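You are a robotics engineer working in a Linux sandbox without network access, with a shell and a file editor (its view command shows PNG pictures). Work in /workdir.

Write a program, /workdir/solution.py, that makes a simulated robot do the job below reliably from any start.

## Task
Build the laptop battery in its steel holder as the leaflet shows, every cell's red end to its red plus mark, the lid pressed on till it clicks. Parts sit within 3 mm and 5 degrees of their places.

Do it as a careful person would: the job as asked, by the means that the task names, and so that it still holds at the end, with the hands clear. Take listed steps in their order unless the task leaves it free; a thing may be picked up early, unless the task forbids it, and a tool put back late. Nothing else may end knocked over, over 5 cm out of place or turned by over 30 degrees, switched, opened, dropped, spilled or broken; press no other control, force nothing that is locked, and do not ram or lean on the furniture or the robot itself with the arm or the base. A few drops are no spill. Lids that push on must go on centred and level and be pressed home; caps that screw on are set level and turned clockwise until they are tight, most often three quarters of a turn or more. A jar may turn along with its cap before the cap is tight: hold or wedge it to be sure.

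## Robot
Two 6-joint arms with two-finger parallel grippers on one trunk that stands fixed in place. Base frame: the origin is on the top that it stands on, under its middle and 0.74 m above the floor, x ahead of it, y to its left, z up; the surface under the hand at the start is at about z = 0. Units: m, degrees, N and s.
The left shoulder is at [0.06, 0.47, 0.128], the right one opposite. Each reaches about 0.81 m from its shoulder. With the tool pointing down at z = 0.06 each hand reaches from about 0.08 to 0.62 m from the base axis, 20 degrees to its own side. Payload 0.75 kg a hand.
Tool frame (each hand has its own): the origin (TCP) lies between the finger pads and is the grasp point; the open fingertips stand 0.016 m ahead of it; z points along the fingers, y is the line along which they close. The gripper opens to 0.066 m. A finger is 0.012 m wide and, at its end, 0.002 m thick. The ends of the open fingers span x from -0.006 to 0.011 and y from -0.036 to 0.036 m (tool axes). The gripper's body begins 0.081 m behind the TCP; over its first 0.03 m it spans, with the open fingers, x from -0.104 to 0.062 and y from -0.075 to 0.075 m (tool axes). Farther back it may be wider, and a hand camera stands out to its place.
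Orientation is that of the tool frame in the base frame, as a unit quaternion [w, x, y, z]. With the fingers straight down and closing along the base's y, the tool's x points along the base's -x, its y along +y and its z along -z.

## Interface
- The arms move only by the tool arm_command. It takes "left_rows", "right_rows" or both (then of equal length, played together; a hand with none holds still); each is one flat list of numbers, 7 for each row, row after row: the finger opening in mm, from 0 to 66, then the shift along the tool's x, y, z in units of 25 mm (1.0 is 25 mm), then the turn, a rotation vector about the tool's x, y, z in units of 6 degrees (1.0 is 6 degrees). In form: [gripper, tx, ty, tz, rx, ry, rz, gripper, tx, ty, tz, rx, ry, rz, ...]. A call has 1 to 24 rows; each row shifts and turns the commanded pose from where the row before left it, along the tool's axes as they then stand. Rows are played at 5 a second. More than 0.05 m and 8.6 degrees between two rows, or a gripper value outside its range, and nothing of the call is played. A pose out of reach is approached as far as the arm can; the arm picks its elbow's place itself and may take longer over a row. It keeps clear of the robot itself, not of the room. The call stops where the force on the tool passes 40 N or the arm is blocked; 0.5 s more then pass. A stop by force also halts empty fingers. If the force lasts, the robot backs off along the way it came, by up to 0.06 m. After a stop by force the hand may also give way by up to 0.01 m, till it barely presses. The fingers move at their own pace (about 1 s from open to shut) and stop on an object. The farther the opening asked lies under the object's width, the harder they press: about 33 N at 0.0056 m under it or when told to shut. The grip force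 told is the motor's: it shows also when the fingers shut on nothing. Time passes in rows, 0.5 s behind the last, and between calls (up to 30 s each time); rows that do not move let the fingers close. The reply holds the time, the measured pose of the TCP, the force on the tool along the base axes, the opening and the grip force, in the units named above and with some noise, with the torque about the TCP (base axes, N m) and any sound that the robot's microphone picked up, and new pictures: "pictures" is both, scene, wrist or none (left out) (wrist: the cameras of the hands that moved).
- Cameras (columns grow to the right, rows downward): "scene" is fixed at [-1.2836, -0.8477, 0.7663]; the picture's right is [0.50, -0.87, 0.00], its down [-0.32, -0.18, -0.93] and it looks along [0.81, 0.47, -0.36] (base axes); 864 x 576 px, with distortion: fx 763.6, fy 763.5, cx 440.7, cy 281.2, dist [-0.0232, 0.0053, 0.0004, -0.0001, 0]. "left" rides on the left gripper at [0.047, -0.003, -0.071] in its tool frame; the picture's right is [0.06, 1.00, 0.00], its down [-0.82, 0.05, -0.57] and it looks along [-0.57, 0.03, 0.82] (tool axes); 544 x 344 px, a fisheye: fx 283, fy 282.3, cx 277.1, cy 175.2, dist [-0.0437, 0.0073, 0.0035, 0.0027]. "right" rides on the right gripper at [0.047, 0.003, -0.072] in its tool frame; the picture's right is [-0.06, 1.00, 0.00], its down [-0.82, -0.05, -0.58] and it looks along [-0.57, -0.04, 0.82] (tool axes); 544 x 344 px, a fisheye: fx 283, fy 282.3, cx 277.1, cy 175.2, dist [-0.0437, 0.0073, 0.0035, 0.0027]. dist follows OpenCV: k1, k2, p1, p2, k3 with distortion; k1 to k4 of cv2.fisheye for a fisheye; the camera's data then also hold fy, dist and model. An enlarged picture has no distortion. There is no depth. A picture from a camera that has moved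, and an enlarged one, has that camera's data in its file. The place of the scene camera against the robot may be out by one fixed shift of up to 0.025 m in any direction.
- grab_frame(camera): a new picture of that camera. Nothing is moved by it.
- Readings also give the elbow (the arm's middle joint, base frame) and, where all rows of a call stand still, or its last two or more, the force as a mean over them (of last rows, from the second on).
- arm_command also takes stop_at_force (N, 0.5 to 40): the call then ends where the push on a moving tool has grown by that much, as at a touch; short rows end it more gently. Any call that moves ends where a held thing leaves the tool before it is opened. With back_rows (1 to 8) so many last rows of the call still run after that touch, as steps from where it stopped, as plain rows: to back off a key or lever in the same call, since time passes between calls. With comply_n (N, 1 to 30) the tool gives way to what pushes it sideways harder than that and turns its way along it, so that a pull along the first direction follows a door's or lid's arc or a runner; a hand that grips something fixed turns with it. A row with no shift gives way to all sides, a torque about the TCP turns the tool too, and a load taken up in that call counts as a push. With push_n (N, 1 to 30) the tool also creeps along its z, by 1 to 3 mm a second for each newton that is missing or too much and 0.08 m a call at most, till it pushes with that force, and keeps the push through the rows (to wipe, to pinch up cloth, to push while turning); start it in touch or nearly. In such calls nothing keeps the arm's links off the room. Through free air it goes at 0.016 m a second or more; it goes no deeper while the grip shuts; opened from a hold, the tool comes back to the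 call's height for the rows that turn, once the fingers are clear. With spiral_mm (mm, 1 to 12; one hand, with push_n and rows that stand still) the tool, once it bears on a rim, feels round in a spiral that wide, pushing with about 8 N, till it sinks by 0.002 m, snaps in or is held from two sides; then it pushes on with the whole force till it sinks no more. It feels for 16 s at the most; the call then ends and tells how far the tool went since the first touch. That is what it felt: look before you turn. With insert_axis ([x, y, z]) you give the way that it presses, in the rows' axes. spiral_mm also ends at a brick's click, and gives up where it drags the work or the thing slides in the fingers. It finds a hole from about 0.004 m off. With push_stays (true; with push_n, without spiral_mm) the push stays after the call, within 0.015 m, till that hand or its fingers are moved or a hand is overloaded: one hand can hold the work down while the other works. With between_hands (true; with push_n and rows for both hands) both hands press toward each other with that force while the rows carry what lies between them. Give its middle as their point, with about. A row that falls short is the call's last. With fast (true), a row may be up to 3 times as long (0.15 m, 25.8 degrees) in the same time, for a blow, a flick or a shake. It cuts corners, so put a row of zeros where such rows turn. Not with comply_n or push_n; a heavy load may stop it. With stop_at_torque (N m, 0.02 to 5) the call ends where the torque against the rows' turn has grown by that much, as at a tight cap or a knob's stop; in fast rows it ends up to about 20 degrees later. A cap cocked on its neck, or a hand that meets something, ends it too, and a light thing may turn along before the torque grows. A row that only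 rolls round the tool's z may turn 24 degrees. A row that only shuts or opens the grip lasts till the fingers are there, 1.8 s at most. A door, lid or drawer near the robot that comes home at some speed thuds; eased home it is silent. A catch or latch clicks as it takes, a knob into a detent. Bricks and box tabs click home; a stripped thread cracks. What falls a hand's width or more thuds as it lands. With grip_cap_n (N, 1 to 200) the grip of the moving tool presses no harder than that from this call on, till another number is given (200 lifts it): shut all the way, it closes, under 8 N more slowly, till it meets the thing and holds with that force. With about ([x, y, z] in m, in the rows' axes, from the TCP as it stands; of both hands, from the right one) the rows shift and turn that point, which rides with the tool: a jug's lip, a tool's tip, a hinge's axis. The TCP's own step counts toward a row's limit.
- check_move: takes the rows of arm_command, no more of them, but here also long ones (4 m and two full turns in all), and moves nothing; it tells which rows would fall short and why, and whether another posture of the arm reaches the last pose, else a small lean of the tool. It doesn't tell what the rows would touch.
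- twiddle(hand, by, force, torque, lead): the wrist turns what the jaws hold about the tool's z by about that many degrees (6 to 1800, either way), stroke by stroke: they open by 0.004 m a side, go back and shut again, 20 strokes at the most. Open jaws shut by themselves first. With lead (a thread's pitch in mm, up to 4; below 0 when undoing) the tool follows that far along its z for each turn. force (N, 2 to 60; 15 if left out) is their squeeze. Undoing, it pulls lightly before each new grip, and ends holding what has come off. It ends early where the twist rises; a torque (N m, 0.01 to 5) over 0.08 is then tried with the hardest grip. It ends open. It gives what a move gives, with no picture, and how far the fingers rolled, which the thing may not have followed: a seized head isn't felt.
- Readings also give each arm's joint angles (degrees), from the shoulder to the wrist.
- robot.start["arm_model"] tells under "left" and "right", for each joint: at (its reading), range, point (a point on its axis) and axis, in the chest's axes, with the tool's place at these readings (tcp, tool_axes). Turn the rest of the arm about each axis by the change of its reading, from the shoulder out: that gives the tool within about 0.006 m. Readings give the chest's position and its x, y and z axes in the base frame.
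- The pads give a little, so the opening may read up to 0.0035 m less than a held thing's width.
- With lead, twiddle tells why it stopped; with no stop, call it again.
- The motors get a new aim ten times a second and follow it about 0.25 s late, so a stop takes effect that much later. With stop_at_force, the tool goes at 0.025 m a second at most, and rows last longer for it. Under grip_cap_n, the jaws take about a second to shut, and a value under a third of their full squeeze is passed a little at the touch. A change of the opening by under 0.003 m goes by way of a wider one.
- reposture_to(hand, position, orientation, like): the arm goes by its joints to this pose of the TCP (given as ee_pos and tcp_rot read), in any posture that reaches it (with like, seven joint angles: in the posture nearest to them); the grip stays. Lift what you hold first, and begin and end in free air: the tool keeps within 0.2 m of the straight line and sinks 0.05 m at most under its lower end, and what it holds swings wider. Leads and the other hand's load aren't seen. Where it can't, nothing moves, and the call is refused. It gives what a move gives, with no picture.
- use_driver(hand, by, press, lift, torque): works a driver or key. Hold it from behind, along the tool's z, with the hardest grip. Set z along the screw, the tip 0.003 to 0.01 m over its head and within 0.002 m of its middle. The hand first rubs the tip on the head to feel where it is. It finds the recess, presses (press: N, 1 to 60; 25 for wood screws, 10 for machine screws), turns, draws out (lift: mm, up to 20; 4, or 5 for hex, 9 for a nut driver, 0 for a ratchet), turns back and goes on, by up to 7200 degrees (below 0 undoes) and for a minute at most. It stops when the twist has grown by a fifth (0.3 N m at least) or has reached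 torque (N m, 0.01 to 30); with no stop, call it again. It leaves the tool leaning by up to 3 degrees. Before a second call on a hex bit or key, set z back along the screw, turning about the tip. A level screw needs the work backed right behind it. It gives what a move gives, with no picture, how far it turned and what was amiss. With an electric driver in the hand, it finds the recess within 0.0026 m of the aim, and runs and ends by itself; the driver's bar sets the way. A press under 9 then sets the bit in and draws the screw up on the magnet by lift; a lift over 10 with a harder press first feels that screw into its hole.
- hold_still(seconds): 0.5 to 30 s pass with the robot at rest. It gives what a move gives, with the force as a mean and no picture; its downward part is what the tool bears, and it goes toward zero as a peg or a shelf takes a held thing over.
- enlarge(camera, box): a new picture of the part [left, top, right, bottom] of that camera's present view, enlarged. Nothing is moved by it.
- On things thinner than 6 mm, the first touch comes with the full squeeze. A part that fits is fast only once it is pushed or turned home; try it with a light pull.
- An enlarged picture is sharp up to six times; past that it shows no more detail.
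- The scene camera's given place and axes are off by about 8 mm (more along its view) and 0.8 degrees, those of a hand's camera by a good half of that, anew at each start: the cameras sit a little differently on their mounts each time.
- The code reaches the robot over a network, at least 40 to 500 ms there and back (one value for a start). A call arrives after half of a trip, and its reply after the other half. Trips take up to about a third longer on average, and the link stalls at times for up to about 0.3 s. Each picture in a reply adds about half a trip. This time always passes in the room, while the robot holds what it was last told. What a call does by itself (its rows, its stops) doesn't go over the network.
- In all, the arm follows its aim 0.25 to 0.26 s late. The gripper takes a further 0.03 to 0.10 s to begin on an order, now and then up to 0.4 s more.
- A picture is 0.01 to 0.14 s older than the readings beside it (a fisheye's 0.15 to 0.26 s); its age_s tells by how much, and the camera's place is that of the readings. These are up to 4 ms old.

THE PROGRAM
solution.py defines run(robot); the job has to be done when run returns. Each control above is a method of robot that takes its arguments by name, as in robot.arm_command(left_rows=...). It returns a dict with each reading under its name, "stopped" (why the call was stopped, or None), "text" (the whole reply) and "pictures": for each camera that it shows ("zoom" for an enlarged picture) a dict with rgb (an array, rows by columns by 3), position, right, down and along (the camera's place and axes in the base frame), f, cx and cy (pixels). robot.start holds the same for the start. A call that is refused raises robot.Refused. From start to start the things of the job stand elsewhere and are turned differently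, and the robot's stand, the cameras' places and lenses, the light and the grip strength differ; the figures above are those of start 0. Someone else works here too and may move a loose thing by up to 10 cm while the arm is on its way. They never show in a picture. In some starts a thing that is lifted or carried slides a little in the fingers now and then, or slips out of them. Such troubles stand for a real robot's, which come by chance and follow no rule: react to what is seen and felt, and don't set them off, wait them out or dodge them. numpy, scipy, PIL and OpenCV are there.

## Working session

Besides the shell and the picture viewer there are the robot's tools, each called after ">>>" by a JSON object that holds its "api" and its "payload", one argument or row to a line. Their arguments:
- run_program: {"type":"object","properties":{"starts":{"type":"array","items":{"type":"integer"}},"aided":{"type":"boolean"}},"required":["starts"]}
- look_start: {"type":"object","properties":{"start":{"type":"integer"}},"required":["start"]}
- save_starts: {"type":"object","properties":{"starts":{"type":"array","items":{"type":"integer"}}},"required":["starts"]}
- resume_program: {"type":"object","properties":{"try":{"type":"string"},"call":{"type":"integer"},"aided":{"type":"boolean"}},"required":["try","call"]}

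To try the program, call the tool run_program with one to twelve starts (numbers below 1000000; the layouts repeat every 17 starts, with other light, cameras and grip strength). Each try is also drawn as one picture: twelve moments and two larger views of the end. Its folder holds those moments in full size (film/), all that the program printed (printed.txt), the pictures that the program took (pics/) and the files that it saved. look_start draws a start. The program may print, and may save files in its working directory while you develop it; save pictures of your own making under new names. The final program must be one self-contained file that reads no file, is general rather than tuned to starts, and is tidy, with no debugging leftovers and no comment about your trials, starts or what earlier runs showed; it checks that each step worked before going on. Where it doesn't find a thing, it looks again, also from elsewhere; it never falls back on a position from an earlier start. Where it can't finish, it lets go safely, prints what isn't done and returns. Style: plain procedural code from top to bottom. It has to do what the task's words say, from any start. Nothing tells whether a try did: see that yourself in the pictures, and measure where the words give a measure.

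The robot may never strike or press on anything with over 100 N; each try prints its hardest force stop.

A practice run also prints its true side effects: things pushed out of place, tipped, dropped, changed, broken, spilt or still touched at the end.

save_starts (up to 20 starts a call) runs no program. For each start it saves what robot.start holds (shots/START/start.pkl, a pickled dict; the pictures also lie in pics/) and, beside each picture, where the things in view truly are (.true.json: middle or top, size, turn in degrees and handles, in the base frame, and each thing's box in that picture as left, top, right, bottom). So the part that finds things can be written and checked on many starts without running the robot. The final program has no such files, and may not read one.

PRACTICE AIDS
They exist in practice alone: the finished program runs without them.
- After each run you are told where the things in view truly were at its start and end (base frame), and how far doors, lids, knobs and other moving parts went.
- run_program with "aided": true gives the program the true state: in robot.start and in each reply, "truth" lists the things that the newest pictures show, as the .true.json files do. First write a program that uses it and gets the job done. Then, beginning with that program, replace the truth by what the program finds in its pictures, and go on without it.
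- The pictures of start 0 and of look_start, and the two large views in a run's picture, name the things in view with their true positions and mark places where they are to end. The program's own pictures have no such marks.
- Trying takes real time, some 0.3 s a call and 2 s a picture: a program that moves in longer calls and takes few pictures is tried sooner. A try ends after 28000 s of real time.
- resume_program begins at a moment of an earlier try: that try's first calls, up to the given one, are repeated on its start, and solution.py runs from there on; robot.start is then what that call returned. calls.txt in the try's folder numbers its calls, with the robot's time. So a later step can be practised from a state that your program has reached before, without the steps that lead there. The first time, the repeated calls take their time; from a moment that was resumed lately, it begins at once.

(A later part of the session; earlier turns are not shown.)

```bash
cd /workdir/src && cat d_task.py z_dev.py
```

```text
# ---------------------------------------------------------------- finding things

SHOWN = 0.35  # the least score at which a thing counts as seen
# For each kind: the height of its tell-tale colours, those colours, the height of its origin and the least score in a map.
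LOOKS = {"shell": (5, ("red", "black"), 0, 0.35), "lid": (10, ("black",), 0, 0.4), "rack": (5, ("tan",), 0, 0.35),
         "cell": (15, ("green", "red"), 14, 0.4)}


def new_arm(robot, side):
    sign = 1 if side == "left" else -1
    arm = {"robot": robot, "side": side, "sign": sign, "shoulder": np.array([60.0, 470 * sign, 128]),
           "reply": robot.start, "errors": np.zeros(6), "opening": 66, "held": None}
    picture = robot.start["pictures"][side]
    camera = pose(*1000 * np.array(picture["position"]))
    camera[:3, :3] = Rotation.from_matrix(np.c_[picture["right"], picture["down"], picture["along"]]).as_matrix()
    arm["eye"] = inv(read_pose(arm)) @ camera
    return arm


def look(arm, zoom=0, toward=None):
    """A view from the hand's camera; zoom adds an enlargement, that many pixels wide, round a point."""
    play(arm, rest(arm, 2), pictures="wrist")
    pictures, hand = [arm["reply"]["pictures"][arm["side"]]], hand_pose(arm)
    if zoom:
        middle = project(pictures[0], moved(inv(hand @ arm["eye"]), [toward]))[0]
        left, top = np.clip(middle - zoom / 2, 0, np.array(pictures[0]["rgb"].shape[1::-1]) - zoom).astype(int).tolist()
        pictures.append(arm["robot"].enlarge(camera=arm["side"], box=[left, top, left + zoom, top + zoom])["pictures"]["zoom"])
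    gap = GRIPS[kind(arm["held"])]["width"] if arm["held"] else arm["opening"]
    return {"pictures": pictures, "hand": hand, "camera": hand @ arm["eye"], "joints": joints_at(arm, read_pose(arm)),
            "others": [(inv(arm["eye"]), fingers(gap))]}


def measure(view, things, names, doubt, *searches):
    """Corrects the poses of the named things, as one rigid group, if the view shows them; tells how plainly it does.

    doubt and each search hold three shifts and three turns along the axes of the first thing.
    """
    first, lens = things[names[0]], inv(view["camera"])
    model = [(inv(first) @ things[name], SHAPES[kind(name)]) for name in names]
    view = dict(view, others=view["others"] + [(lens @ things[name], SHAPES[kind(name)]) for name in things if name not in names])
    guess = np.eye(4)
    for spans in searches:
        guess = guess @ from_twist(scan(view, model, lens @ first @ guess, spans, norm((lens @ first)[:3, 3]) / 100))
    found = first @ from_twist(fit([view], model, lambda _, x: lens @ first @ from_twist(x), doubt, to_twist(guess), (5, 3, 3, 2)))
    score = shown(view, model, lens @ found)
    if score > SHOWN:
        things.update({name: found @ place for name, (place, _) in zip(names, model)})
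    return score


def find_fingers(arm):
    """Corrects where the camera sits on the hand, from its view of the open fingers."""
    view = dict(look(arm, 250, moved(hand_pose(arm), (0, 0, 5))), others=[])
    model, frame = [(np.eye(4), fingertips(66))], inv(arm["eye"])
    guess = scan(view, model, frame, (16, 16, 18, 0, 0, 0), 1.3)
    found = frame @ from_twist(fit([view], model, lambda _, x: frame @ from_twist(x), (8, 8, 8, 0.3, 0.3, 0.3), guess, (4, 3, 2)))
    if shown(view, model, found) < 0.6:
        return False
    arm["eye"] = inv(found)
    return True


def calibrate(arm, things):
    """Finds the holder, and the errors of the arm's joints from views of it."""
    heading = -90 * arm["sign"]
    views = []
    for y in (30, 100, -50):
        go(arm, pose(160, y * arm["sign"], 180, heading, 15 + y / 10))
        views.append(look(arm))
        score, holder = match(views, SHAPES["holder"], 14, ("blue", "yellow"), (150, 0), 170, 1)[0]
        if score > 0.5:
            break
    else:
        raise RuntimeError("the holder was not found")

    def placed(view, x):
        camera = hand_at(arm, view["joints"] + x[:6]) @ pose(pitch=x[6], roll=x[7]) @ arm["eye"]
        return inv(camera) @ holder @ pose(x[8], x[9], 0, x[10])

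    along = heading + (yaw_of(holder) - heading + 90) % 180 - 90
    model, doubt = [(np.eye(4), SHAPES["holder"])], (0.7, 1, 1, 3, 2, 3, 0.4, 0.4, 30, 30, 6)
    x = fit(views, model, placed, doubt, np.r_[arm["errors"], np.zeros(5)], (14, 10, 6, 3))
    fingers_found = False
    for spot in (pose(10, 0, 110), pose(20, 0, 45), pose(-45, 0, 55), pose(0, 0, 75, 60 * arm["sign"])):
        arm["errors"] = x[:6]
        go(arm, pose(*moved(holder, (x[8], x[9], 0)), along) @ spot)
        fingers_found = fingers_found or find_fingers(arm)
        views.append(look(arm))
        x = fit(views, model, placed, doubt, x, (24, 16, 10, 6, 3, 2))
    if not fingers_found or min(shown(view, model, placed(view, x)) for view in views[-5:]) < 0.6:
        arm["errors"] = np.zeros(6)
        raise RuntimeError(f"the {arm['side']} hand could not be measured against the holder")
    arm["errors"], arm["eye"] = x[:6], pose(pitch=x[6], roll=x[7]) @ arm["eye"]
    things["holder"] = holder @ pose(x[8], x[9], 0, x[10])


def survey(arm):
    """Views that cover the table on the arm's side."""
    views = []
    arm["opening"] = 66
    travel(arm, pose(z=110) @ hub(arm))
    for x, y in ((220, 250), (170, 330), (60, 270), (170, 130), (150, 30)):
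        go(arm, pose(x, y * arm["sign"], 200, -90 * arm["sign"], min(20, 10 + y / 10)))
        views.append(look(arm))
    return views


def confirm(views, wanted, spot):
    """The score and the pose of a thing near that spot, in the view that shows most of it."""
    model = [(spot, SHAPES[wanted])]
    view = max(views, key=lambda view: len(outline(view["pictures"][0], inv(view["camera"]), model, view["others"])["points"]))
    tries = []
    for yaw in (0, 180) if wanted in ("lid", "rack") else (0,):
        group = {wanted: spot @ pose(yaw=yaw)}
        if wanted == "rack":
            group["board"] = group["rack"] @ RACKED["board"]
        tries.append((measure(view, group, list(group), (8, 8, 2, 0.5, 0.5, 4), (9, 9, 0, 0, 0, 4)), group[wanted]))
    return max(tries, key=lambda found: found[0])


def spot_things(arm, views, wanted, built):
    """The poses of the loose things of that kind that the views show, the one to take first at the front."""
    height, tints, base, least = LOOKS[wanted]
    found = match(views, SHAPES[wanted], height, tints, (140, 170 * arm["sign"]), 320, 9 if wanted == "cell" else 4)
    found = [confirm(views, wanted, pose(z=base) @ spot) for score, spot in found if score > least]
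    spots = [place for name, place in built.items() if kind(name) == wanted]
    count = len(spots)
    for score, spot in sorted(found, key=lambda found: -found[0]):
        if score > 0.62 and all(norm(spot[:2, 3] - other[:2, 3]) > 14 for other in spots):
            spots.append(spot)
    return sorted(spots[count:6], key=lambda spot: abs(spot[1, 3])) if wanted == "cell" else spots[count:count + 1]


# ---------------------------------------------------------------- handling

# For each kind: the hand's pose on it, the width held, the opening to take it and to let it go,
# the height over its seat at which it may first touch, and that from which the seat steers it.
GRIPS = {"shell": {"hand": pose(z=6.5), "width": 55.3, "open": 66, "free": 66, "touch": 7, "guided": 4},
         "plate": {"hand": pose(z=11.5, yaw=90), "width": 3.6, "open": 16, "free": 30, "touch": 9, "guided": 0},
         "board": {"hand": pose(0, 2.4, 11.8), "width": 6.4, "open": 18, "free": 22, "touch": 9, "guided": 5},
         "cell": {"hand": pose(z=-2), "width": 18, "open": 25, "free": 21.5, "touch": 15, "guided": 5},
         "lid": {"hand": pose(z=7), "width": 59, "open": 66, "free": 66, "touch": 8, "guided": 3}}


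def facing(arm, frame):
    """No turn or a half turn, whichever makes a hand lined up with the frame look away from its shoulder."""
    return pose(yaw=180 * (frame[1, 0] * arm["sign"] > 0))


def choose_grip(arm, things, name):
    """The hand's pose on the part, and the roll about the part's x that keeps the hand clear of its own shoulder."""
    grip = GRIPS[kind(name)]["hand"]
    if kind(name) == "plate":
        return grip, 0
    grip = grip @ facing(arm, things["holder"])
    if kind(name) != "cell":
        return grip, 0
    away = outward(arm, things[name][:3, 3])
    pitch_sign, roll_sign = np.sign(away @ things[name][:3, 0]), -np.sign(away @ things[name][:3, 1])
    for pitch, roll in ((0, 0), (0, 8), (0, 14), (0, 19), (15, 14), (15, 19), (0, 23), (28, 14), (28, 19), (15, 23), (28, 23), (0, 27),
                        (15, 27), (0, 31), (0, 35), (0, 40)):
        leaning = pose(z=-2 + roll / 16 + pitch / 15, pitch=pitch * pitch_sign) @ facing(arm, things["holder"])
        part = pose(*-3 * away) @ things[name] @ pose(roll=roll * roll_sign)
        if in_reach(arm, route(arm, part @ pose(z=35) @ leaning) + [part @ leaning]):
            return leaning, roll * roll_sign
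    raise RuntimeError(f"{name} is out of reach")


def holds(arm):
    width = GRIPS[kind(arm["held"])]["width"]
    return width - 2.4 < 1000 * reading(arm, "opening") < width + 1.5


def draw_out(arm):
    """Slides a long part out from under the arm's foot, just above the table."""
    hand = hand_pose(arm)
    for shift in range(0, 100, 5):
        shoulder = moved(inv(hand @ pose(shift)), arm["shoulder"])
        if norm(np.maximum(np.abs(shoulder[:2]) - (109, 30), 0)) > 125:
            break
    if shift:
        go(arm, hand @ pose(6, 0, 14, pitch=-3), hand @ pose(shift + 3, 0, 14, pitch=-3), stride=8)


def pick(arm, things, name, group):
    spec = GRIPS[kind(name)]
    grip, roll = choose_grip(arm, things, name)
    arm["opening"] = max(spec["open"], 45)
    travel(arm, things[name] @ pose(roll=roll) @ pose(z=55) @ grip)
    if measure(look(arm), things, group, (8, 8, 3, 0.4, 0.4, 4), (15, 15, 0, 0, 0, 6)) < SHOWN:
        raise RuntimeError(f"{name} is not where it was seen")
    go(arm, things[name] @ pose(roll=roll) @ pose(z=24) @ grip)
    view = look(arm, 0 if spec["width"] > 50 else 210, things[name][:3, 3])
    if measure(view, things, group, (2, 2, 2, 0.4, 0.4, 1), (3, 3, 0, 0, 0, 0)) < SHOWN:
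        raise RuntimeError(f"{name} is not where it was seen")
    if name == "board":
        measure(view, things, [name], (2, 1, 0.5, 1, 0.1, 1), (3, 0, 0, 0, 0, 0))
    arm["opening"] = spec["open"]
    part = things[name] @ pose(roll=roll)
    height = glide(arm, part @ grip, part[:3, 2])
    set_opening(arm, 0)
    arm["held"], arm["grasp"] = name, inv(grip) @ pose(z=-height)
    if not holds(arm):
        raise RuntimeError(f"{name} was not gripped")
    if spec["width"] > 50:
        draw_out(arm)
    rise(arm, 15)


def see_held(arm, things, view):
    name = arm["held"]
    held = {name: view["hand"] @ arm["grasp"]}
    if kind(name) == "plate":
        score = measure(view, held, [name], (0.2, 3, 1, 4, 0.7, 0.7), (0, 9, 0, 0, 0, 0))
    else:
        score = measure(view, held, [name], (3, 0.2, 1.5, 0.01 if kind(name) == "cell" else 1, 4, 1), (8, 0, 0, 0, 8, 0))
    things[name], arm["grasp"] = held[name], inv(view["hand"]) @ held[name]
    return score


def see_seat(things, view, name, span):
    if name == "shell":
        return measure(view, things, ["holder"], (0.3, 1, 0.3, 0.1, 0.1, 0.2))
    group = ["shell"] + [other for other in things if other in ("holder", *SEATS) and other != name and in_holder(things, other)]
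    score = measure(view, things, group, (4, 4, 1, 0.3, 0.3, 2), (span, span, 0, 0, 0, span / 6))
    return score


def in_holder(things, name):
    return np.all(np.abs(moved(inv(things["holder"]), things[name][:3, 3])[:2]) < (115, 35))


def seat_of(things, name):
    return things["holder"] @ pose(z=12) if name == "shell" else things["shell"] @ SEATS[name]


def place(arm, things, name):
    spec = GRIPS[kind(name)]
    zoom = 0 if spec["width"] > 50 else 190
    travel(arm, pose(z=spec["touch"] + 35) @ seat_of(things, name) @ inv(arm["grasp"]))
    view = look(arm)
    see_held(arm, things, view)
    if name != "shell":
        see_seat(things, view, name, 14)
    for nudge in (0, 0.7, -0.7):
        go(arm, pose(z=spec["touch"] + 17) @ seat_of(things, name) @ inv(arm["grasp"]), stride=10)
        view = look(arm, zoom, moved(hand_pose(arm), (-15, 0, -5)))
        see_held(arm, things, view)
        see_seat(things, view, name, 0)
        seat = seat_of(things, name) @ (pose(y=nudge) if name == "board" else pose(nudge))
        glide(arm, seat @ inv(arm["grasp"]), guided=spec["guided"], beyond=3)
        see_held(arm, things, look(arm, zoom, moved(hand_pose(arm), (-15, 0, -5))))
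        off = to_twist(inv(seat_of(things, name)) @ things[name])
        print(name, "held", off.round(1))
        if off[2] < (5.8 if kind(name) in ("cell", "lid") else 3) and abs(off[4]) < 3:
            break
        rise(arm, spec["touch"] + 25)
    arm["held"] = None
    set_opening(arm, spec["free"])
    rise(arm, 25)
    set_opening(arm, 66)
    things[name] = seat_of(things, name)
    view = look(arm, zoom and 220, things[name][:3, 3])
    see_seat(things, view, name, 0)
    score = measure(view, things, [name], (1, 1, 2, 0.01 if kind(name) == "cell" else 2, 4, 1), (2, 2, 4, 0, 0 if spec["width"] > 50 else 9, 0))
    print(name, round(score, 2), to_twist(inv(seat_of(things, name)) @ things[name]).round(1))
    if name != "shell":
        things[name] = seat_of(things, name)


def assemble(arms, things, spots, names):
    for name in names:
        wanted = "rack" if name in RACKED else kind(name)
        arm = arms[int((things["holder"][1, 0] < 0) != (wanted == "cell"))]
        park(arms[arm is arms[0]])
        if wanted not in spots:
            views = survey(arm)
            for other in ("cell",) if wanted == "cell" else ("shell", "rack", "lid"):
                spots[other] = spot_things(arm, views, other, things)
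        if name not in things:
            things[wanted if name in RACKED else name] = spots[wanted].pop(0)
            if name in RACKED:
                things.update({other: things["rack"] @ place for other, place in RACKED.items()})
        if name == "lid":
            arm["opening"] = 66
            travel(arm, things["shell"] @ pose(z=45) @ facing(arm, things["shell"]))
            see_seat(things, look(arm), name, 14)
        pick(arm, things, name, ["rack"] + list(RACKED)[list(RACKED).index(name):] if name in RACKED else [name])
        place(arm, things, name)


def run(robot):
    arms = [new_arm(robot, side) for side in ("left", "right")]
    things = {}
    for arm in arms:
        go(arm, pose(220, 330 * arm["sign"], 210, 0), pose(220, 330 * arm["sign"], 200, -90 * arm["sign"]))
    for arm in arms:
        park(arms[arm is arms[0]])
        calibrate(arm, things)
    assemble(arms, things, {}, ["shell", *SEATS])


# ---- development only ----
import pickle as _pickle, re as _re, time as _time, traceback as _tb
np.set_printoptions(precision=2,suppress=True,linewidth=200)
_D={'n':0}
def _say(*a):
    if 'txt' in _D: print(_D['n'],*a,file=_D['txt'],flush=True)
def _strip(x):
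    if isinstance(x,dict): return {k:_strip(v) for k,v in x.items() if k not in('rgb','robot')}
    if isinstance(x,(list,tuple)): return type(x)(_strip(v) for v in x)
    return x
def _put(x): _pickle.dump(_strip(x),_D['log']); _D['log'].flush()
class _Rec:
    def __init__(s,robot):
        s._r=robot; s.start=robot.start; s.Refused=robot.Refused; _put(('start',{},robot.start))
    def __getattr__(s,n):
        f=getattr(s._r,n)
        def call(**k):
            _D['n']+=1
            try: r=f(**k)
            except s.Refused as e:
                _say('REFUSED',n,e); raise
            for c,p in r.get('pictures',{}).items(): p['file']='%03d_%s.png'%(_D['n'],c)
            x=[l for l in r['text'].split('\n') if not _re.match('left_|right_|chest|time_s|right joints allow|left joints allow|stops so far',l)]
            if x and n not in('enlarge','grab_frame','check_move'): _say('TEXT',r['stopped'],' | '.join(x)[:400])
            _put((n,k,r)); return r
        return call
def _wrap(name,after,before=None):
    f=globals()[name]
    def g(*a,**k):
        b=before(*a,**k) if before else None; t=_time.process_time(); out=f(*a,**k); after(out,b,_time.process_time()-t,*a,**k); return out
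    globals()[name]=g
def _m(out,b,t,view,things,names,doubt,*spans):
    _put(('measure',dict(n=_D['n'],view=view,things=b,names=list(names),doubt=doubt,spans=spans,after=dict(things)),out))
    _say('measure',names[0],len(names),'%.2f'%out,to_twist(inv(b[names[0]])@things[names[0]]).round(1),'%.1fs'%t)
def _note():
    if 'job' in _D: _put(('note',_D['job'],None))
_print=print
def print(*a,**k):
    if 'file' in k: _print(*a,**k)
    else: _say('PRINT',*a); _D.get('loud') and _print(*a)
_run=run
def run(robot):
    _D['log']=open('log.pkl','wb'); _D['txt']=open('dev.txt','w')
    _wrap('measure',_m,lambda view,things,*a,**k:dict(things))
    _wrap('match',lambda out,b,t,views,shape,h,tints,*a:(_put(('match',dict(views=views,args=(h,tints)+a),out)),_say('match',tints,[(round(float(s),2),int(p[0,3]),int(p[1,3]),int(yaw_of(p))) for s,p in out],'%.1fs'%t)))
    _wrap('calibrate',lambda out,b,t,arm,things:(_say('calibrate',arm['errors'],to_twist(arm['eye']@inv(b)),to_twist(things['holder']),'%.1fs'%t),_put(('arm',arm,None))),lambda arm,things:arm['eye'])
    _wrap('glide',lambda out,b,t,arm,goal,*a,**k:(_put(('glide',dict(arm=arm,goal=goal,n0=b,n=_D['n']),out)),_say('glide',_D['n']-b,'steps h=%.1f'%out,to_twist(inv(goal)@hand_pose(arm)).round(1),reading(arm,'contact_force'))),lambda *a,**k:_D['n'])
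    _wrap('set_opening',lambda out,b,t,arm,*a,**k:_say('opening',a,1000*reading(arm,'opening'),reading(arm,'grip_force')))
    for _n in ('pick','place'): _wrap(_n,lambda *a,**k:None,lambda arm,things,name,*a,_n=_n,**k:_say('==',_n,name,'t=',arm['reply']['time_s']))
    _wrap('assemble',lambda *a,**k:None,lambda arms,things,spots,*a:_D.update(job=dict(arms=arms,things=things,spots=spots)))
    for _n in ('pick','place','park'): _wrap(_n,lambda *a,**k:_note(),lambda *a,**k:_note())
    try: _run(_Rec(robot))
    except Exception: _say(_tb.format_exc()); _print('CRASH')
```

```bash
cd /workdir && ls runs | tail -8 && cat runs/018_start13/dev.txt | cut -c1-170
```

```text
014_start9
015_start0
016_start0
017_start0
018_start0
018_start1
018_start13
018_start5
5 match ('blue', 'yellow') [(0.95, 155, 15, -102)] 0.6s
19 calibrate [ 0.1  -0.44  0.78 -3.36  0.33  0.19] [ 1.97  2.43  5.47  0.43  0.09 -0.48] [ 136.29   13.88    0.     -0.     -0.   -103.39] 5.0s
23 match ('blue', 'yellow') [(0.95, 142, 22, -105)] 0.6s
33 calibrate [ 0.02  0.08  0.   -1.9   0.01 -1.63] [-4.94 -2.75  6.71 -0.35  0.5   0.06] [ 153.27   18.06    0.     -0.     -0.   -102.67] 3.7s
45 match ('red', 'black') [(0.96, -7, -230, -81), (0.45, 22, -370, -75), (0.39, -22, -350, 84), (0.36, -30, -90, -81)] 0.6s
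45 measure shell 1 0.88 [ 0.5 -0.3 -1.9  0.2 -0.1  0.7] 0.1s
45 measure shell 1 0.44 [ 0.9 -4.9 -0.3  0.  -0.  -4.3] 0.1s
45 measure shell 1 0.24 [ 0. -0.  0.  0.  0. -0.] 0.1s
45 measure shell 1 0.34 [-0.  0.  0.  0.  0.  0.] 0.2s
45 match ('tan',) [(0.9, 200, -305, -87), (0.31, 192, -177, 92), (0.3, 207, -432, -87), (0.29, 170, -362, 69)] 0.7s
45 measure rack 2 0.94 [-0.3  0.3  0.6 -0.1 -0.   0.8] 0.1s
45 measure rack 2 0.24 [0. 0. 0. 0. 0. 0.] 0.1s
45 match ('black',) [(0.8, 92, -295, -90), (0.78, -72, -450, -165), (0.64, 60, -427, -174), (0.58, -5, -232, 99)] 0.8s
45 measure lid 1 0.83 [ 0.9 -1.  -0.8  0.  -0.   0.1] 0.1s
45 measure lid 1 0.73 [-0.9  1.1 -0.6 -0.1  0.   0.1] 0.1s
45 measure lid 1 0.12 [0. 0. 0. 0. 0. 0.] 0.1s
45 measure lid 1 0.20 [0. 0. 0. 0. 0. 0.] 0.1s
45 measure lid 1 0.12 [ 0.  0.  0.  0.  0. -0.] 0.1s
45 measure lid 1 0.12 [ 0.  0.  0.  0.  0. -0.] 0.1s
45 measure lid 1 0.52 [ 4.7 -2.1  0.6 -0.  -0.   0.3] 0.1s
45 measure lid 1 0.46 [ 2.6  2.4 -0.3  0.  -0.1  0. ] 0.1s
45 == pick shell t= 86.5
47 measure shell 1 0.99 [-0.4  0.3  0.2  0.  -0.1 -0.1] 0.6s
49 measure shell 1 0.99 [ 0.2 -0.2  0.5  0.1 -0.  -0.1] 0.3s
64 glide 15 steps h=0.1 [ 0.4 -0.5  0.1 -0.1  0.1  0.3] [-0.9 -0.4  0. ]
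65 opening (0,) 54.0 29.2
66 == place shell t= 119.8
68 measure shell 1 0.99 [ 0.   0.   0.6 -0.   0.2 -0.1] 0.3s
70 measure shell 1 0.99 [ 0.  -0.   0.1  0.1 -0.1 -0. ] 0.3s
70 measure holder 1 1.00 [ 0.  -0.2 -0.   0.  -0.  -0. ] 0.1s
90 glide 20 steps h=-0.8 [ 0.7 -0.5 -0.8 -0.6 -1.  -0.1] [0.2 0.6 6.7]
91 measure shell 1 0.98 [ 0.2 -0.   0.1 -0.  -1.2 -0. ] 0.3s
91 PRINT shell held [-0.7  0.6 -0.8  0.6 -0.2 -0.1]
92 opening (66,) 66.0 0.1
94 opening (66,) 66.0 0.0
95 measure holder 1 0.96 [ 0.  -0.2 -0.   0.  -0.   0. ] 0.1s
95 measure shell 1 0.98 [-0.9  0.4 -0.9  0.5 -0.2  0. ] 0.2s
95 PRINT shell 0.98 [-1.   0.5 -0.9  0.5 -0.2  0. ]
95 == pick plate 1 t= 159.1
98 measure rack 4 0.95 [ 0.3  0.7 -1.4 -0.2  0.2 -0.1] 0.2s
101 measure rack 4 0.82 [-0.5 -0.6  1.3 -0.3  0.4 -0. ] 0.2s
117 glide 16 steps h=-1.1 [-0.1 -1.2 -1.1  0.2 -0.2 -0. ] [-0.1 -0.4  1.5]
118 opening (0,) 2.8 30.1
119 == place plate 1 t= 191.0
121 measure plate 1 1 0.52 [ 0.   0.7  0.1 -0.4  0.   0. ] 0.1s
121 measure shell 2 0.98 [ 1.2  0.8 -0.4 -0.   0.3  0. ] 0.4s
124 measure plate 1 1 0.63 [ 0.1 -0.1  0.1 -1.   0.3 -0.5] 0.1s
124 measure shell 2 0.96 [ 0.2 -0.1  0.6  0.1  0.4  0.1] 0.5s
143 glide 19 steps h=1.8 [-0.5  0.5  1.8 -0.4  1.   0.1] [-0.4 -4.9  7.7]
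145 measure plate 1 1 0.58 [-0.1  1.1  0.2 -0.1 -0.3  0.1] 0.1s
145 PRINT plate 1 held [-0.6  0.5  1.9 -1.  -0.5  0.2]
146 opening (30,) 29.6 0.0
148 opening (66,) 65.60000000000001 0.0
150 measure shell 2 0.89 [-0.1  0.2 -0.3 -0.1 -0.1  0. ] 0.6s
150 measure plate 1 1 0.89 [ 1.6 -0.  -1.  -0.2  3.8 -0. ] 0.1s
150 PRINT plate 1 0.89 [ 1.7 -0.2 -0.7 -0.2  3.9 -0.1]
150 == pick plate 2 t= 229.8
152 measure rack 3 0.94 [ 1.9  0.2 -0.  -0.2 -0.   0.1] 0.3s
155 measure rack 3 0.87 [ 0.2 -0.  -0.3 -0.6 -0.   0.1] 0.2s
172 glide 17 steps h=-0.3 [-0.2  0.6 -0.3  0.7 -0.8 -0.1] [-1.1  1.9  0.8]
173 opening (0,) 2.8 30.0
174 == place plate 2 t= 262.3
176 measure plate 2 1 0.53 [ 0.  -1.2 -0.   0.3  0.   0. ] 0.0s
176 measure shell 3 0.54 [-0.5 -0.1  0.2  0.  -0.2 -0.2] 0.4s
179 measure plate 2 1 0.49 [ 0.   1.1  0.1 -1.3  0.2 -0.3] 0.1s
179 measure shell 3 0.54 [ 0.2 -0.4  0.5  0.  -0.2 -0. ] 0.6s
199 glide 20 steps h=0.0 [-0.2  0.   0.   0.9  1.6 -0.1] [ 1.  -3.4  7.6]
201 measure plate 2 1 0.48 [-0.1  2.6  0.3 -0.1 -0.1 -0.1] 0.1s
201 PRINT plate 2 held [-0.4  2.1  0.1 -1.6  0.8 -0.1]
202 opening (30,) 29.2 0.0
205 opening (66,) 65.60000000000001 0.0
207 measure shell 3 0.55 [ 0.5  0.3 -1.3 -0.3  0.2  0. ] 0.5s
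207 measure plate 2 1 0.87 [ 1.5 -0.2 -1.4 -0.2  6.7 -0. ] 0.1s
207 PRINT plate 2 0.87 [ 1.  -0.6 -0.1  0.1  6.5  0. ]
207 == pick board t= 303.4
210 measure rack 2 0.66 [ 4.4 -1.2  0.3  0.2 -0.  -0.2] 0.2s
213 measure rack 2 0.82 [ 0.3 -0.1  0.2  1.  -0.3  0.1] 0.1s
213 measure board 1 0.93 [-3.7  0.1  0.2  0.4 -0.  -0. ] 0.1s
228 glide 15 steps h=-0.2 [-0.   0.2 -0.2  2.2 -2.1  0.3] [0.  0.1 1. ]
229 opening (0,) 5.2 29.6
230 == place board t= 336.4
232 measure board 1 0.88 [-0.4  0.  -0.4 -0.  -2.6 -0.1] 0.1s
232 measure shell 4 0.75 [ 0.9 -1.3 -0.4  0.1  0.  -0.6] 0.4s
235 measure board 1 0.88 [ 0.4 -0.1 -0.6 -0.1 -3.6  0. ] 0.2s
235 measure shell 4 0.62 [ 0.3 -0.2  1.4 -0.   0.   0.6] 0.7s
258 glide 23 steps h=-0.1 [ 2.3  0.3 -0.3 -0.   2.4  0.2] [ 0.7  0.7 11.4]
260 measure board 1 0.84 [ 0.3  0.  -0.  -0.1 -2.7 -0.1] 0.1s
260 PRINT board held [-1.4 -0.3 -0.1  0.  -5.1  0. ]
265 measure board 1 0.88 [ 0.2  0.   0.2 -0.  -0.1  0.1] 0.1s
265 measure shell 4 0.56 [ 0.1  0.   0.3  0.1 -0.1  0. ] 0.6s
296 glide 31 steps h=-0.0 [ 2.2  0.2 -0.4 -0.7 -3.8  0.3] [ 0.3  1.6 10.2]
298 measure board 1 0.77 [ 0.6 -0.  -0.5 -0.1 -9.  -0.2] 0.1s
298 PRINT board held [-2.4  0.6 -0.5  0.6 -5.2  0. ]
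303 measure board 1 0.88 [ 0.7 -0.   0.6 -0.1 -0.7  0.2] 0.1s
303 measure shell 4 0.60 [ 0.4  0.9  0.4  0.3 -0.1 -0.3] 0.6s
329 glide 26 steps h=5.3 [ 4.1 -0.6  4.2  0.9 -4.2 -0.3] [ 3.9 11.4  6.9]
331 measure board 1 0.81 [ 0.6 -0.   0.1  0.  -5.3  0. ] 0.1s
331 PRINT board held [-2.7 -0.3  5.5 -1.1 -1.   0.2]
334 opening (22,) 22.4 0.1
336 opening (66,) 66.0 0.1
338 measure shell 4 0.59 [-0.5  1.2  3.  -0.1  1.  -0.8] 0.6s
338 measure board 1 0.26 [ 0.  0.  0.  0. -0. -0.] 0.1s
338 PRINT board 0.26 [ 0.3 -1.1 -3.   0.1 -1.   0.8]
350 match ('green', 'red') [(1.0, 42, 232, -5), (1.0, 142, 220, 174), (0.99, 55, 330, -5), (0.98, 150, 270, -9), (0.97, 155, 317, -5), (0.95, 47, 282, 174), (0.45, 70, 25
350 measure cell 1 1.00 [ 0.6 -0.3 -0.3 -0.  -0.  -0.3] 0.1s
350 measure cell 1 1.00 [-0.6  0.7 -0.2  0.  -0.  -0.6] 0.1s
350 measure cell 1 1.00 [ 0.8  0.7 -0.1  0.   0.  -0.4] 0.1s
350 measure cell 1 1.00 [-1.1 -0.6 -0.3  0.  -0.   0.4] 0.1s
350 measure cell 1 1.00 [ 0.1  1.2 -0.3  0.  -0.  -0.4] 0.1s
350 measure cell 1 1.00 [-1.5  0.8 -0.2 -0.  -0.  -0.4] 0.1s
350 measure cell 1 0.48 [ 3.7  2.2  0.2  0.  -0.  -0.2] 0.1s
350 measure cell 1 0.41 [ 5.7 -2.9  0.1 -0.   0.   0.1] 0.1s
350 measure cell 1 0.44 [ 3.1 -2.   0.2 -0.  -0.   0.2] 0.1s
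350 == pick cell 1 t= 487.4
354 measure cell 1 1 1.00 [ 1.1  0.1 -2.   0.  -0.  -0.6] 0.1s
357 measure cell 1 1 0.96 [ 0.1 -0.2  0.6 -0.  -0.1 -0.2] 0.2s
373 glide 16 steps h=0.0 [ 0.4  0.   0.   0.3  0.5 -0.1] [0.  0.1 1.2]
374 opening (0,) 17.0 29.5
375 == place cell 1 t= 521.7
378 measure cell 1 1 0.94 [ 0.5 -0.1  0.5 -0.  -0.3  0.3] 0.1s
378 measure shell 5 0.69 [  9.3 -15.   -0.4   0.1   0.1  -0.3] 0.3s
381 measure cell 1 1 0.91 [-0.4  0.   1.3  0.   0.8  0. ] 0.1s
381 measure shell 5 0.50 [-0.1  0.3 -0.1  0.2  0.2 -0.3] 0.4s
398 glide 17 steps h=6.7 [ 2.7  1.1  6.7  0.2 -0.2  0.4] [ 0.8 -3.2  7.4]
400 measure cell 1 1 0.91 [-0.1  0.   0.6  0.  -6.2  0.1] 0.2s
400 PRINT cell 1 held [ 2.2  0.6  7.1  0.1 -6.4  0.5]
404 measure cell 1 1 0.92 [ 0.  -0.  -0.2 -0.  -0.8 -0. ] 0.2s
404 measure shell 5 0.62 [ 0.1 -1.6 -1.7  0.2  0.1  0.9] 0.5s
425 glide 21 steps h=6.8 [-0.1  0.5  6.9  0.7 -3.   0.1] [ 0.3 -1.7  6.7]
427 measure cell 1 1 0.87 [-0.1 -0.   0.6  0.  -5.9 -0.1] 0.2s
427 PRINT cell 1 held [ 0.9  0.4  7.2  0.7 -8.9 -0.1]
431 measure cell 1 1 0.87 [ 0.1  0.  -0.2 -0.  -0.5 -0. ] 0.2s
431 measure shell 5 0.69 [-0.2  0.4 -0.4  0.   0.1 -0. ] 0.6s
449 glide 18 steps h=7.3 [-1.7  0.1  7.1  0.1 -1.  -0. ] [ 0.2 -1.9  7.2]
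451 measure cell 1 1 0.90 [ 0.  -0.   0.4 -0.  -5.6 -0.1] 0.2s
451 PRINT cell 1 held [-0.7  0.1  7.7  0.1 -6.8 -0.2]
453 opening (21.5,) 22.0 0.1
456 opening (66,) 65.8 0.1
458 measure shell 5 0.65 [-1.3 -0.5 -1.3  0.1 -0.  -0.1] 0.7s
458 measure cell 1 1 0.97 [-1.7 -1.   4.9  0.  -5.2  0.1] 0.2s
458 PRINT cell 1 0.97 [-0.4 -0.3  6.2 -0.1 -5.1  0.2]
458 == pick cell 2 t= 622.3
462 measure cell 2 1 1.00 [ 1.5 -0.5 -1.5 -0.  -0.  -1. ] 0.1s
465 measure cell 2 1 0.96 [ 0.2  0.1  0.6 -0.   0.  -0. ] 0.1s
480 glide 15 steps h=0.3 [ 0.6 -0.3  0.3 -0.8 -0.6 -0. ] [-0.2 -0.7  1.2]
481 opening (0,) 17.0 29.3
482 == place cell 2 t= 656.1
485 measure cell 2 1 0.95 [ 0.1 -0.1  0.4  0.   0.9  0. ] 0.1s
485 measure shell 6 0.43 [ 1.6 -0.6 -0.6  0.  -0.1  0.3] 0.4s
488 measure cell 2 1 0.89 [-0.4  0.   1.2 -0.   1.2  0.1] 0.2s
488 measure shell 6 0.27 [ 0.  0. -0. -0.  0. -0.] 0.8s
508 glide 20 steps h=5.2 [-0.3  0.2  5.2  0.6  0.6  0.1] [0.2 4.8 8.6]
510 measure cell 2 1 0.90 [-0.2  0.   0.6 -0.  -5.  -0.2] 0.2s
510 PRINT cell 2 held [-0.5  0.2  5.7  0.5 -4.5 -0. ]
515 measure cell 2 1 0.91 [ 0.  -0.  -0.1 -0.  -0.3  0. ] 0.2s
515 measure shell 6 0.35 [ 0.  0. -0. -0.  0. -0.] 0.6s
536 glide 21 steps h=6.5 [-1.1  0.4  6.4  0.5 -2.1  0.2] [0.9 4.3 7.5]
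538 measure cell 2 1 0.92 [-0.1  0.   0.2 -0.  -0.8  0.1] 0.2s
538 PRINT cell 2 held [-0.5  0.2  6.1  0.5 -2.9  0.2]
543 measure cell 2 1 0.91 [ 0.1  0.  -0.2 -0.  -1.1 -0. ] 0.2s
543 measure shell 6 0.32 [ 0.  0. -0. -0.  0. -0.] 0.8s
563 glide 20 steps h=5.9 [-0.3  0.3  5.9  0.9 -2.9  0.3] [-0.1 -0.8  7.1]
565 measure cell 2 1 0.93 [-0.1 -0.   0.3 -0.  -0.5  0. ] 0.2s
565 PRINT cell 2 held [-0.5  0.3  6.2  1.  -3.4  0.2]
568 opening (21.5,) 22.0 0.0
570 opening (66,) 65.60000000000001 0.0
572 measure shell 6 0.66 [-2.5  0.5  0.2  0.2 -0.7 -0.2] 0.7s
572 measure cell 2 1 0.98 [-2.1  1.1  4.2 -0.  -4.8  0.1] 0.2s
572 PRINT cell 2 0.98 [ 0.6  0.6  4.  -0.2 -4.   0.3]
572 == pick cell 3 t= 765.8
576 measure cell 3 1 1.00 [ 1.1 -0.7 -1.5 -0.  -0.   1.3] 0.1s
579 measure cell 3 1 0.95 [ 0.3  0.4 -0.   0.  -0.1  0. ] 0.1s
596 glide 17 steps h=-0.9 [ 0.1  0.4 -0.9 -0.4 -0.   0.2] [-0.2  0.   0. ]
597 opening (0,) 17.0 30.0
598 == place cell 3 t= 799.9
601 measure cell 3 1 0.90 [ 0.2 -0.1  0.3  0.   0.2 -0. ] 0.1s
601 measure shell 7 0.32 [ 0. -0.  0. -0. -0. -0.] 0.4s
604 measure cell 3 1 0.88 [-0.5  0.   1.3 -0.   1.3  0.1] 0.2s
604 measure shell 7 0.33 [ 0. -0.  0. -0. -0. -0.] 1.0s
624 glide 20 steps h=3.5 [ 1.2  0.3  3.4  0.7  0.7 -0.3] [-0.7  3.9 11.8]
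626 measure cell 3 1 0.89 [-0.  -0.   0.1 -0.   0.6  0. ] 0.1s
626 PRINT cell 3 held [ 1.1  0.4  3.6  0.9  1.4 -0.2]
627 opening (21.5,) 21.8 0.1
629 opening (66,) 65.60000000000001 0.0
631 measure shell 7 0.63 [-0.4 -0.6  0.1  0.  -0.5  0.2] 0.5s
631 measure cell 3 1 0.95 [-0.3 -1.1  1.1 -0.   0.7  0.2] 0.1s
631 PRINT cell 3 0.95 [ 0.2 -0.3  1.6 -0.   1.2  0. ]
631 == pick cell 4 t= 842.1
635 measure cell 4 1 1.00 [-0.1  0.3 -1.5  0.  -0.  -0.8] 0.1s
638 measure cell 4 1 0.96 [-0.  -0.2  0.6 -0.  -0.1 -0.1] 0.1s
653 glide 15 steps h=-0.2 [-0.1 -0.  -0.2  0.6  0.1  0.2] [0.5 0.1 0.7]
654 opening (0,) 17.0 30.7
655 == place cell 4 t= 873.5
658 measure cell 4 1 0.83 [ 0.4 -0.   0.   0.   0.3  0.1] 0.1s
658 measure shell 8 0.84 [ 1.7  0.8  1.  -0.  -0.1  0.1] 0.3s
661 measure cell 4 1 0.87 [-0.1  0.   0.8 -0.   0.1 -0. ] 0.1s
661 measure shell 8 0.55 [-0.3  0.1  0.5 -0.1 -0.1 -0.1] 0.5s
681 glide 20 steps h=5.3 [ 0.1 -0.   5.3  0.7 -0.5 -0.1] [-0.5 -0.8  9.5]
683 measure cell 4 1 0.90 [-0.4  0.   1.2 -0.  -6.9  0.2] 0.1s
683 PRINT cell 4 held [-0.3 -0.   6.4  0.8 -7.4  0.1]
688 measure cell 4 1 0.88 [ 0.3 -0.1 -0.9 -0.  -2.8  0.1] 0.1s
688 measure shell 8 0.71 [-0.7 -0.2 -1.1 -0.2  0.1 -0.2] 0.5s
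711 glide 23 steps h=6.2 [-0.1  0.5  6.3  1.  -5.3 -0.2] [-0.5 -2.7  8.5]
713 measure cell 4 1 0.84 [-0.2  0.1  1.   0.  -2.5 -0. ] 0.1s
713 PRINT cell 4 held [ 1.   0.5  7.3  0.9 -7.8 -0.4]
718 measure cell 4 1 0.84 [ 0.  -0.1 -0.6 -0.  -2.   0. ] 0.1s
718 measure shell 8 0.79 [-0.2  0.  -0.6  0.3  0.3 -0. ] 0.5s
739 glide 21 steps h=8.1 [-1.6  0.6  7.9  0.1 -3.8  0.2] [ 0.  -2.2  7.5]
741 measure cell 4 1 0.86 [ 0.1  0.1  0.1  0.   1.7 -0.5] 0.2s
741 PRINT cell 4 held [-0.4  0.8  8.3  0.2 -2.2 -0.3]
743 opening (21.5,) 22.0 0.0
745 opening (66,) 65.60000000000001 0.0
747 measure shell 8 0.77 [-1.4  0.3 -0.4  0.1 -0.  -0.1] 0.5s
747 measure cell 4 1 0.93 [ 0.6  1.4  3.6 -0.  -1.   0.6] 0.1s
747 PRINT cell 4 0.93 [ 2.1  1.3  4.1 -0.1 -1.   0.7]
747 == pick cell 5 t= 983.9
751 measure cell 5 1 1.00 [ 0.7 -0.4 -1.9 -0.  -0.  -0.9] 0.1s
754 measure cell 5 1 0.96 [ 0.1  0.4  0.3 -0.  -0.1 -0.2] 0.1s
770 glide 16 steps h=-0.5 [ 0.6 -0.9 -0.5 -0.4 -0.5 -0.2] [0.5 0.  0.9]
771 opening (0,) 17.0 29.9
772 == place cell 5 t= 1018.3
775 measure cell 5 1 0.57 [-0.1 -0.   0.8 -0.   0.7  0.3] 0.1s
775 measure shell 9 0.32 [-0.  0.  0. -0.  0.  0.] 0.5s
778 measure cell 5 1 0.77 [-0.1 -0.   0.5 -0.   0.2  0.2] 0.1s
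778 measure shell 9 0.52 [ 1.7 -0.9  0.6  0.2  0.   0.3] 0.9s
795 glide 17 steps h=7.0 [-0.4 -0.   7.   0.1 -0.5  0.1] [-1.1  3.4  7.5]
797 measure cell 5 1 0.89 [-0.2  0.   0.6 -0.   2.3 -0.3] 0.1s
797 PRINT cell 5 held [-0.7  0.   7.6  0.1  1.7 -0.2]
802 measure cell 5 1 0.73 [ 0.2 -0.  -0.4 -0.  -0.7  0.1] 0.2s
802 measure shell 9 0.36 [ 0.2  0.4  0.  -0.   0.1 -0.1] 1.1s
823 glide 21 steps h=6.4 [ 1.6  1.   6.3  1.5 -2.8  0.2] [ 0.2 -0.8  8.9]
825 measure cell 5 1 0.89 [-0.3  0.   0.6 -0.   0.8 -0. ] 0.1s
825 PRINT cell 5 held [ 1.4  0.9  6.9  1.5 -2.   0.1]
830 measure cell 5 1 0.61 [ 0.3 -0.  -0.5 -0.  -0.9 -0.1] 0.1s
830 measure shell 9 0.33 [ 0.  0.  0.  0.  0. -0.] 0.6s
850 glide 20 steps h=5.9 [-0.5  0.7  5.9  0.5 -2.6  0.1] [-0.7  4.5  7.4]
852 measure cell 5 1 0.88 [-0.3  0.   0.5 -0.   0.9  0.1] 0.1s
852 PRINT cell 5 held [-1.8  0.8  6.6  0.5 -1.7  0.3]
855 opening (21.5,) 22.0 0.2
857 opening (66,) 66.0 0.1
859 measure shell 9 0.43 [ 0.2 -0.2 -0.5  0.1 -0.1 -0. ] 0.6s
859 measure cell 5 1 0.96 [-0.5 -0.4  2.8 -0.  -0.1 -0.1] 0.1s
859 PRINT cell 5 0.96 [-0.6 -0.2  3.4 -0.1 -0.  -0.1]
859 == pick cell 6 t= 1124.4
868 measure cell 6 1 0.98 [ 0.2 -0.1 -1.2 -0.   0.  -0.8] 0.1s
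871 measure cell 6 1 0.95 [ 0.4  0.7 -0.1 -0.   0.  -0.2] 0.1s
887 glide 16 steps h=-0.7 [ 0.3 -0.4 -0.7 -0.5 -1.2 -0.1] [0.3 0.2 1.1]
888 opening (0,) 17.0 29.8
889 == place cell 6 t= 1158.8
892 measure cell 6 1 0.96 [ 0.3 -0.  -0.1 -0.   1.1  0.1] 0.2s
892 measure shell 10 0.51 [ 0.3 -0.6 -0.  -0.   0.  -0. ] 0.7s
895 measure cell 6 1 0.86 [-0.2  0.   1.   0.   1.1 -0.1] 0.2s
895 measure shell 10 0.50 [-0.4 -0.5 -0.3 -0.  -0.1 -0.2] 1.3s
913 glide 18 steps h=6.0 [-0.   0.8  6.2  0.5  0.9 -0.2] [0.  2.7 8.6]
915 measure cell 6 1 0.91 [-0.   0.1  0.6 -0.   7.1  0. ] 0.1s
915 PRINT cell 6 held [ 1.4  0.9  6.6  0.4  8.  -0.2]
919 measure cell 6 1 0.94 [ 0.  -0.  -0.1 -0.  -0.3 -0.2] 0.2s
919 measure shell 10 0.27 [-0.  0. -0.  0. -0. -0.] 1.3s
940 glide 21 steps h=5.7 [-0.   0.6  5.7  1.4 -2.1  0.1] [-1.  -1.  10.3]
942 measure cell 6 1 0.94 [-0.2 -0.1  0.7 -0.  -0.1  0. ] 0.2s
942 PRINT cell 6 held [ 1.   0.4  6.3  1.4 -2.2 -0. ]
946 measure cell 6 1 0.82 [ 0.2 -0.  -0.7 -0.  -2.2 -0.1] 0.1s
946 measure shell 10 0.40 [-0.5  0.6  0.6 -0.3 -0.1  0.2] 0.9s
967 glide 21 steps h=5.0 [-0.4  0.7  5.   1.6 -4.   0.4] [-1.1  0.8  9. ]
969 measure cell 6 1 0.92 [-0.   0.1  0.1 -0.   0.3 -0.1] 0.2s
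969 PRINT cell 6 held [-0.3  0.8  5.   1.6 -3.8  0.1]
971 opening (21.5,) 22.0 0.0
973 opening (66,) 65.60000000000001 0.0
975 measure shell 10 0.69 [-0.1  0.1 -0.8 -0.2 -0.  -0. ] 1.1s
975 measure cell 6 1 0.98 [-0.1 -0.   2.2 -0.   0.4 -0.1] 0.2s
975 PRINT cell 6 0.98 [ 0.  -0.2  3.   0.2  0.4 -0. ]
978 measure shell 11 0.82 [-9.4 15.8  0.4 -0.  -0.1  0.7] 1.1s
978 == pick lid t= 1276.5
980 measure lid 1 0.85 [-0.8  0.5 -0.5  0.  -0.1  0. ] 0.2s
982 measure lid 1 0.87 [-0.3 -0.2 -0.1  0.   0.  -0. ] 0.1s
998 glide 16 steps h=-1.5 [-1.8 -0.  -1.5  0.   0.3 -0.1] [0.6 2.  0. ]
999 opening (0,) 58.2 30.0
1001 == place lid t= 1309.9
1003 measure lid 1 0.78 [-1.7  0.   0.   0.   0.2  0. ] 0.1s
1003 measure shell 11 0.00 [ 0.  0.  0. -0. -0. -0.] 0.2s
1005 measure lid 1 0.75 [-7.3  0.   0.2  0.  -0.2  0. ] 0.1s
1005 measure shell 11 0.96 [ 0.  -0.6  0.  -0.   0.   0.2] 0.6s
1016 glide 11 steps h=11.8 [ 0.1 -0.1 11.8  0.3 -0.7  0. ] [-0.1  2.6  8. ]
1017 measure lid 1 0.64 [-1.7 -0.  -0.2 -0.  -0.2 -0. ] 0.1s
1017 PRINT lid held [-1.8 -0.  11.7 -0.3  0.5  0. ]
1021 measure lid 1 0.78 [ 1.5  0.   0.1 -0.   0.2  0. ] 0.1s
1021 measure shell 11 0.98 [ 0.   0.  -0.   0.  -0.  -0.1] 0.6s
1043 glide 22 steps h=7.0 [ 0.8 -0.7  7.  -0.3 -2.7 -0.2] [-0.3  1.1  9.4]
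1044 measure lid 1 0.76 [-1.5 -0.  -0.   0.  -0.1 -0. ] 0.1s
1044 PRINT lid held [-1.8  0.6  7.5  0.3  2.7 -0.2]
1048 measure lid 1 0.67 [-0.1 -0.   0.1 -0.   0.4 -0. ] 0.1s
1048 measure shell 11 0.00 [ 0.  0.  0. -0. -0.  0.] 0.2s
1067 glide 19 steps h=7.2 [-0.1 -0.5  7.1 -0.1 -2.4 -0.1] [-0.9 -2.6  7.3]
1068 measure lid 1 0.75 [-0.1  0.   0.   0.   0.3  0. ] 0.1s
1068 PRINT lid held [-0.9  0.8  7.6  0.2  2.7 -0.1]
1071 opening (66,) 66.0 0.0
1073 opening (66,) 66.0 0.0
1074 measure shell 11 0.31 [ 0.  0.  0. -0. -0.  0.] 0.3s
1074 measure lid 1 0.65 [-0.3  1.4  3.3 -1.1  0.8 -0.1] 0.0s
1074 PRINT lid 0.65 [-0.3  1.4  3.3 -1.1  0.8 -0.1]
```

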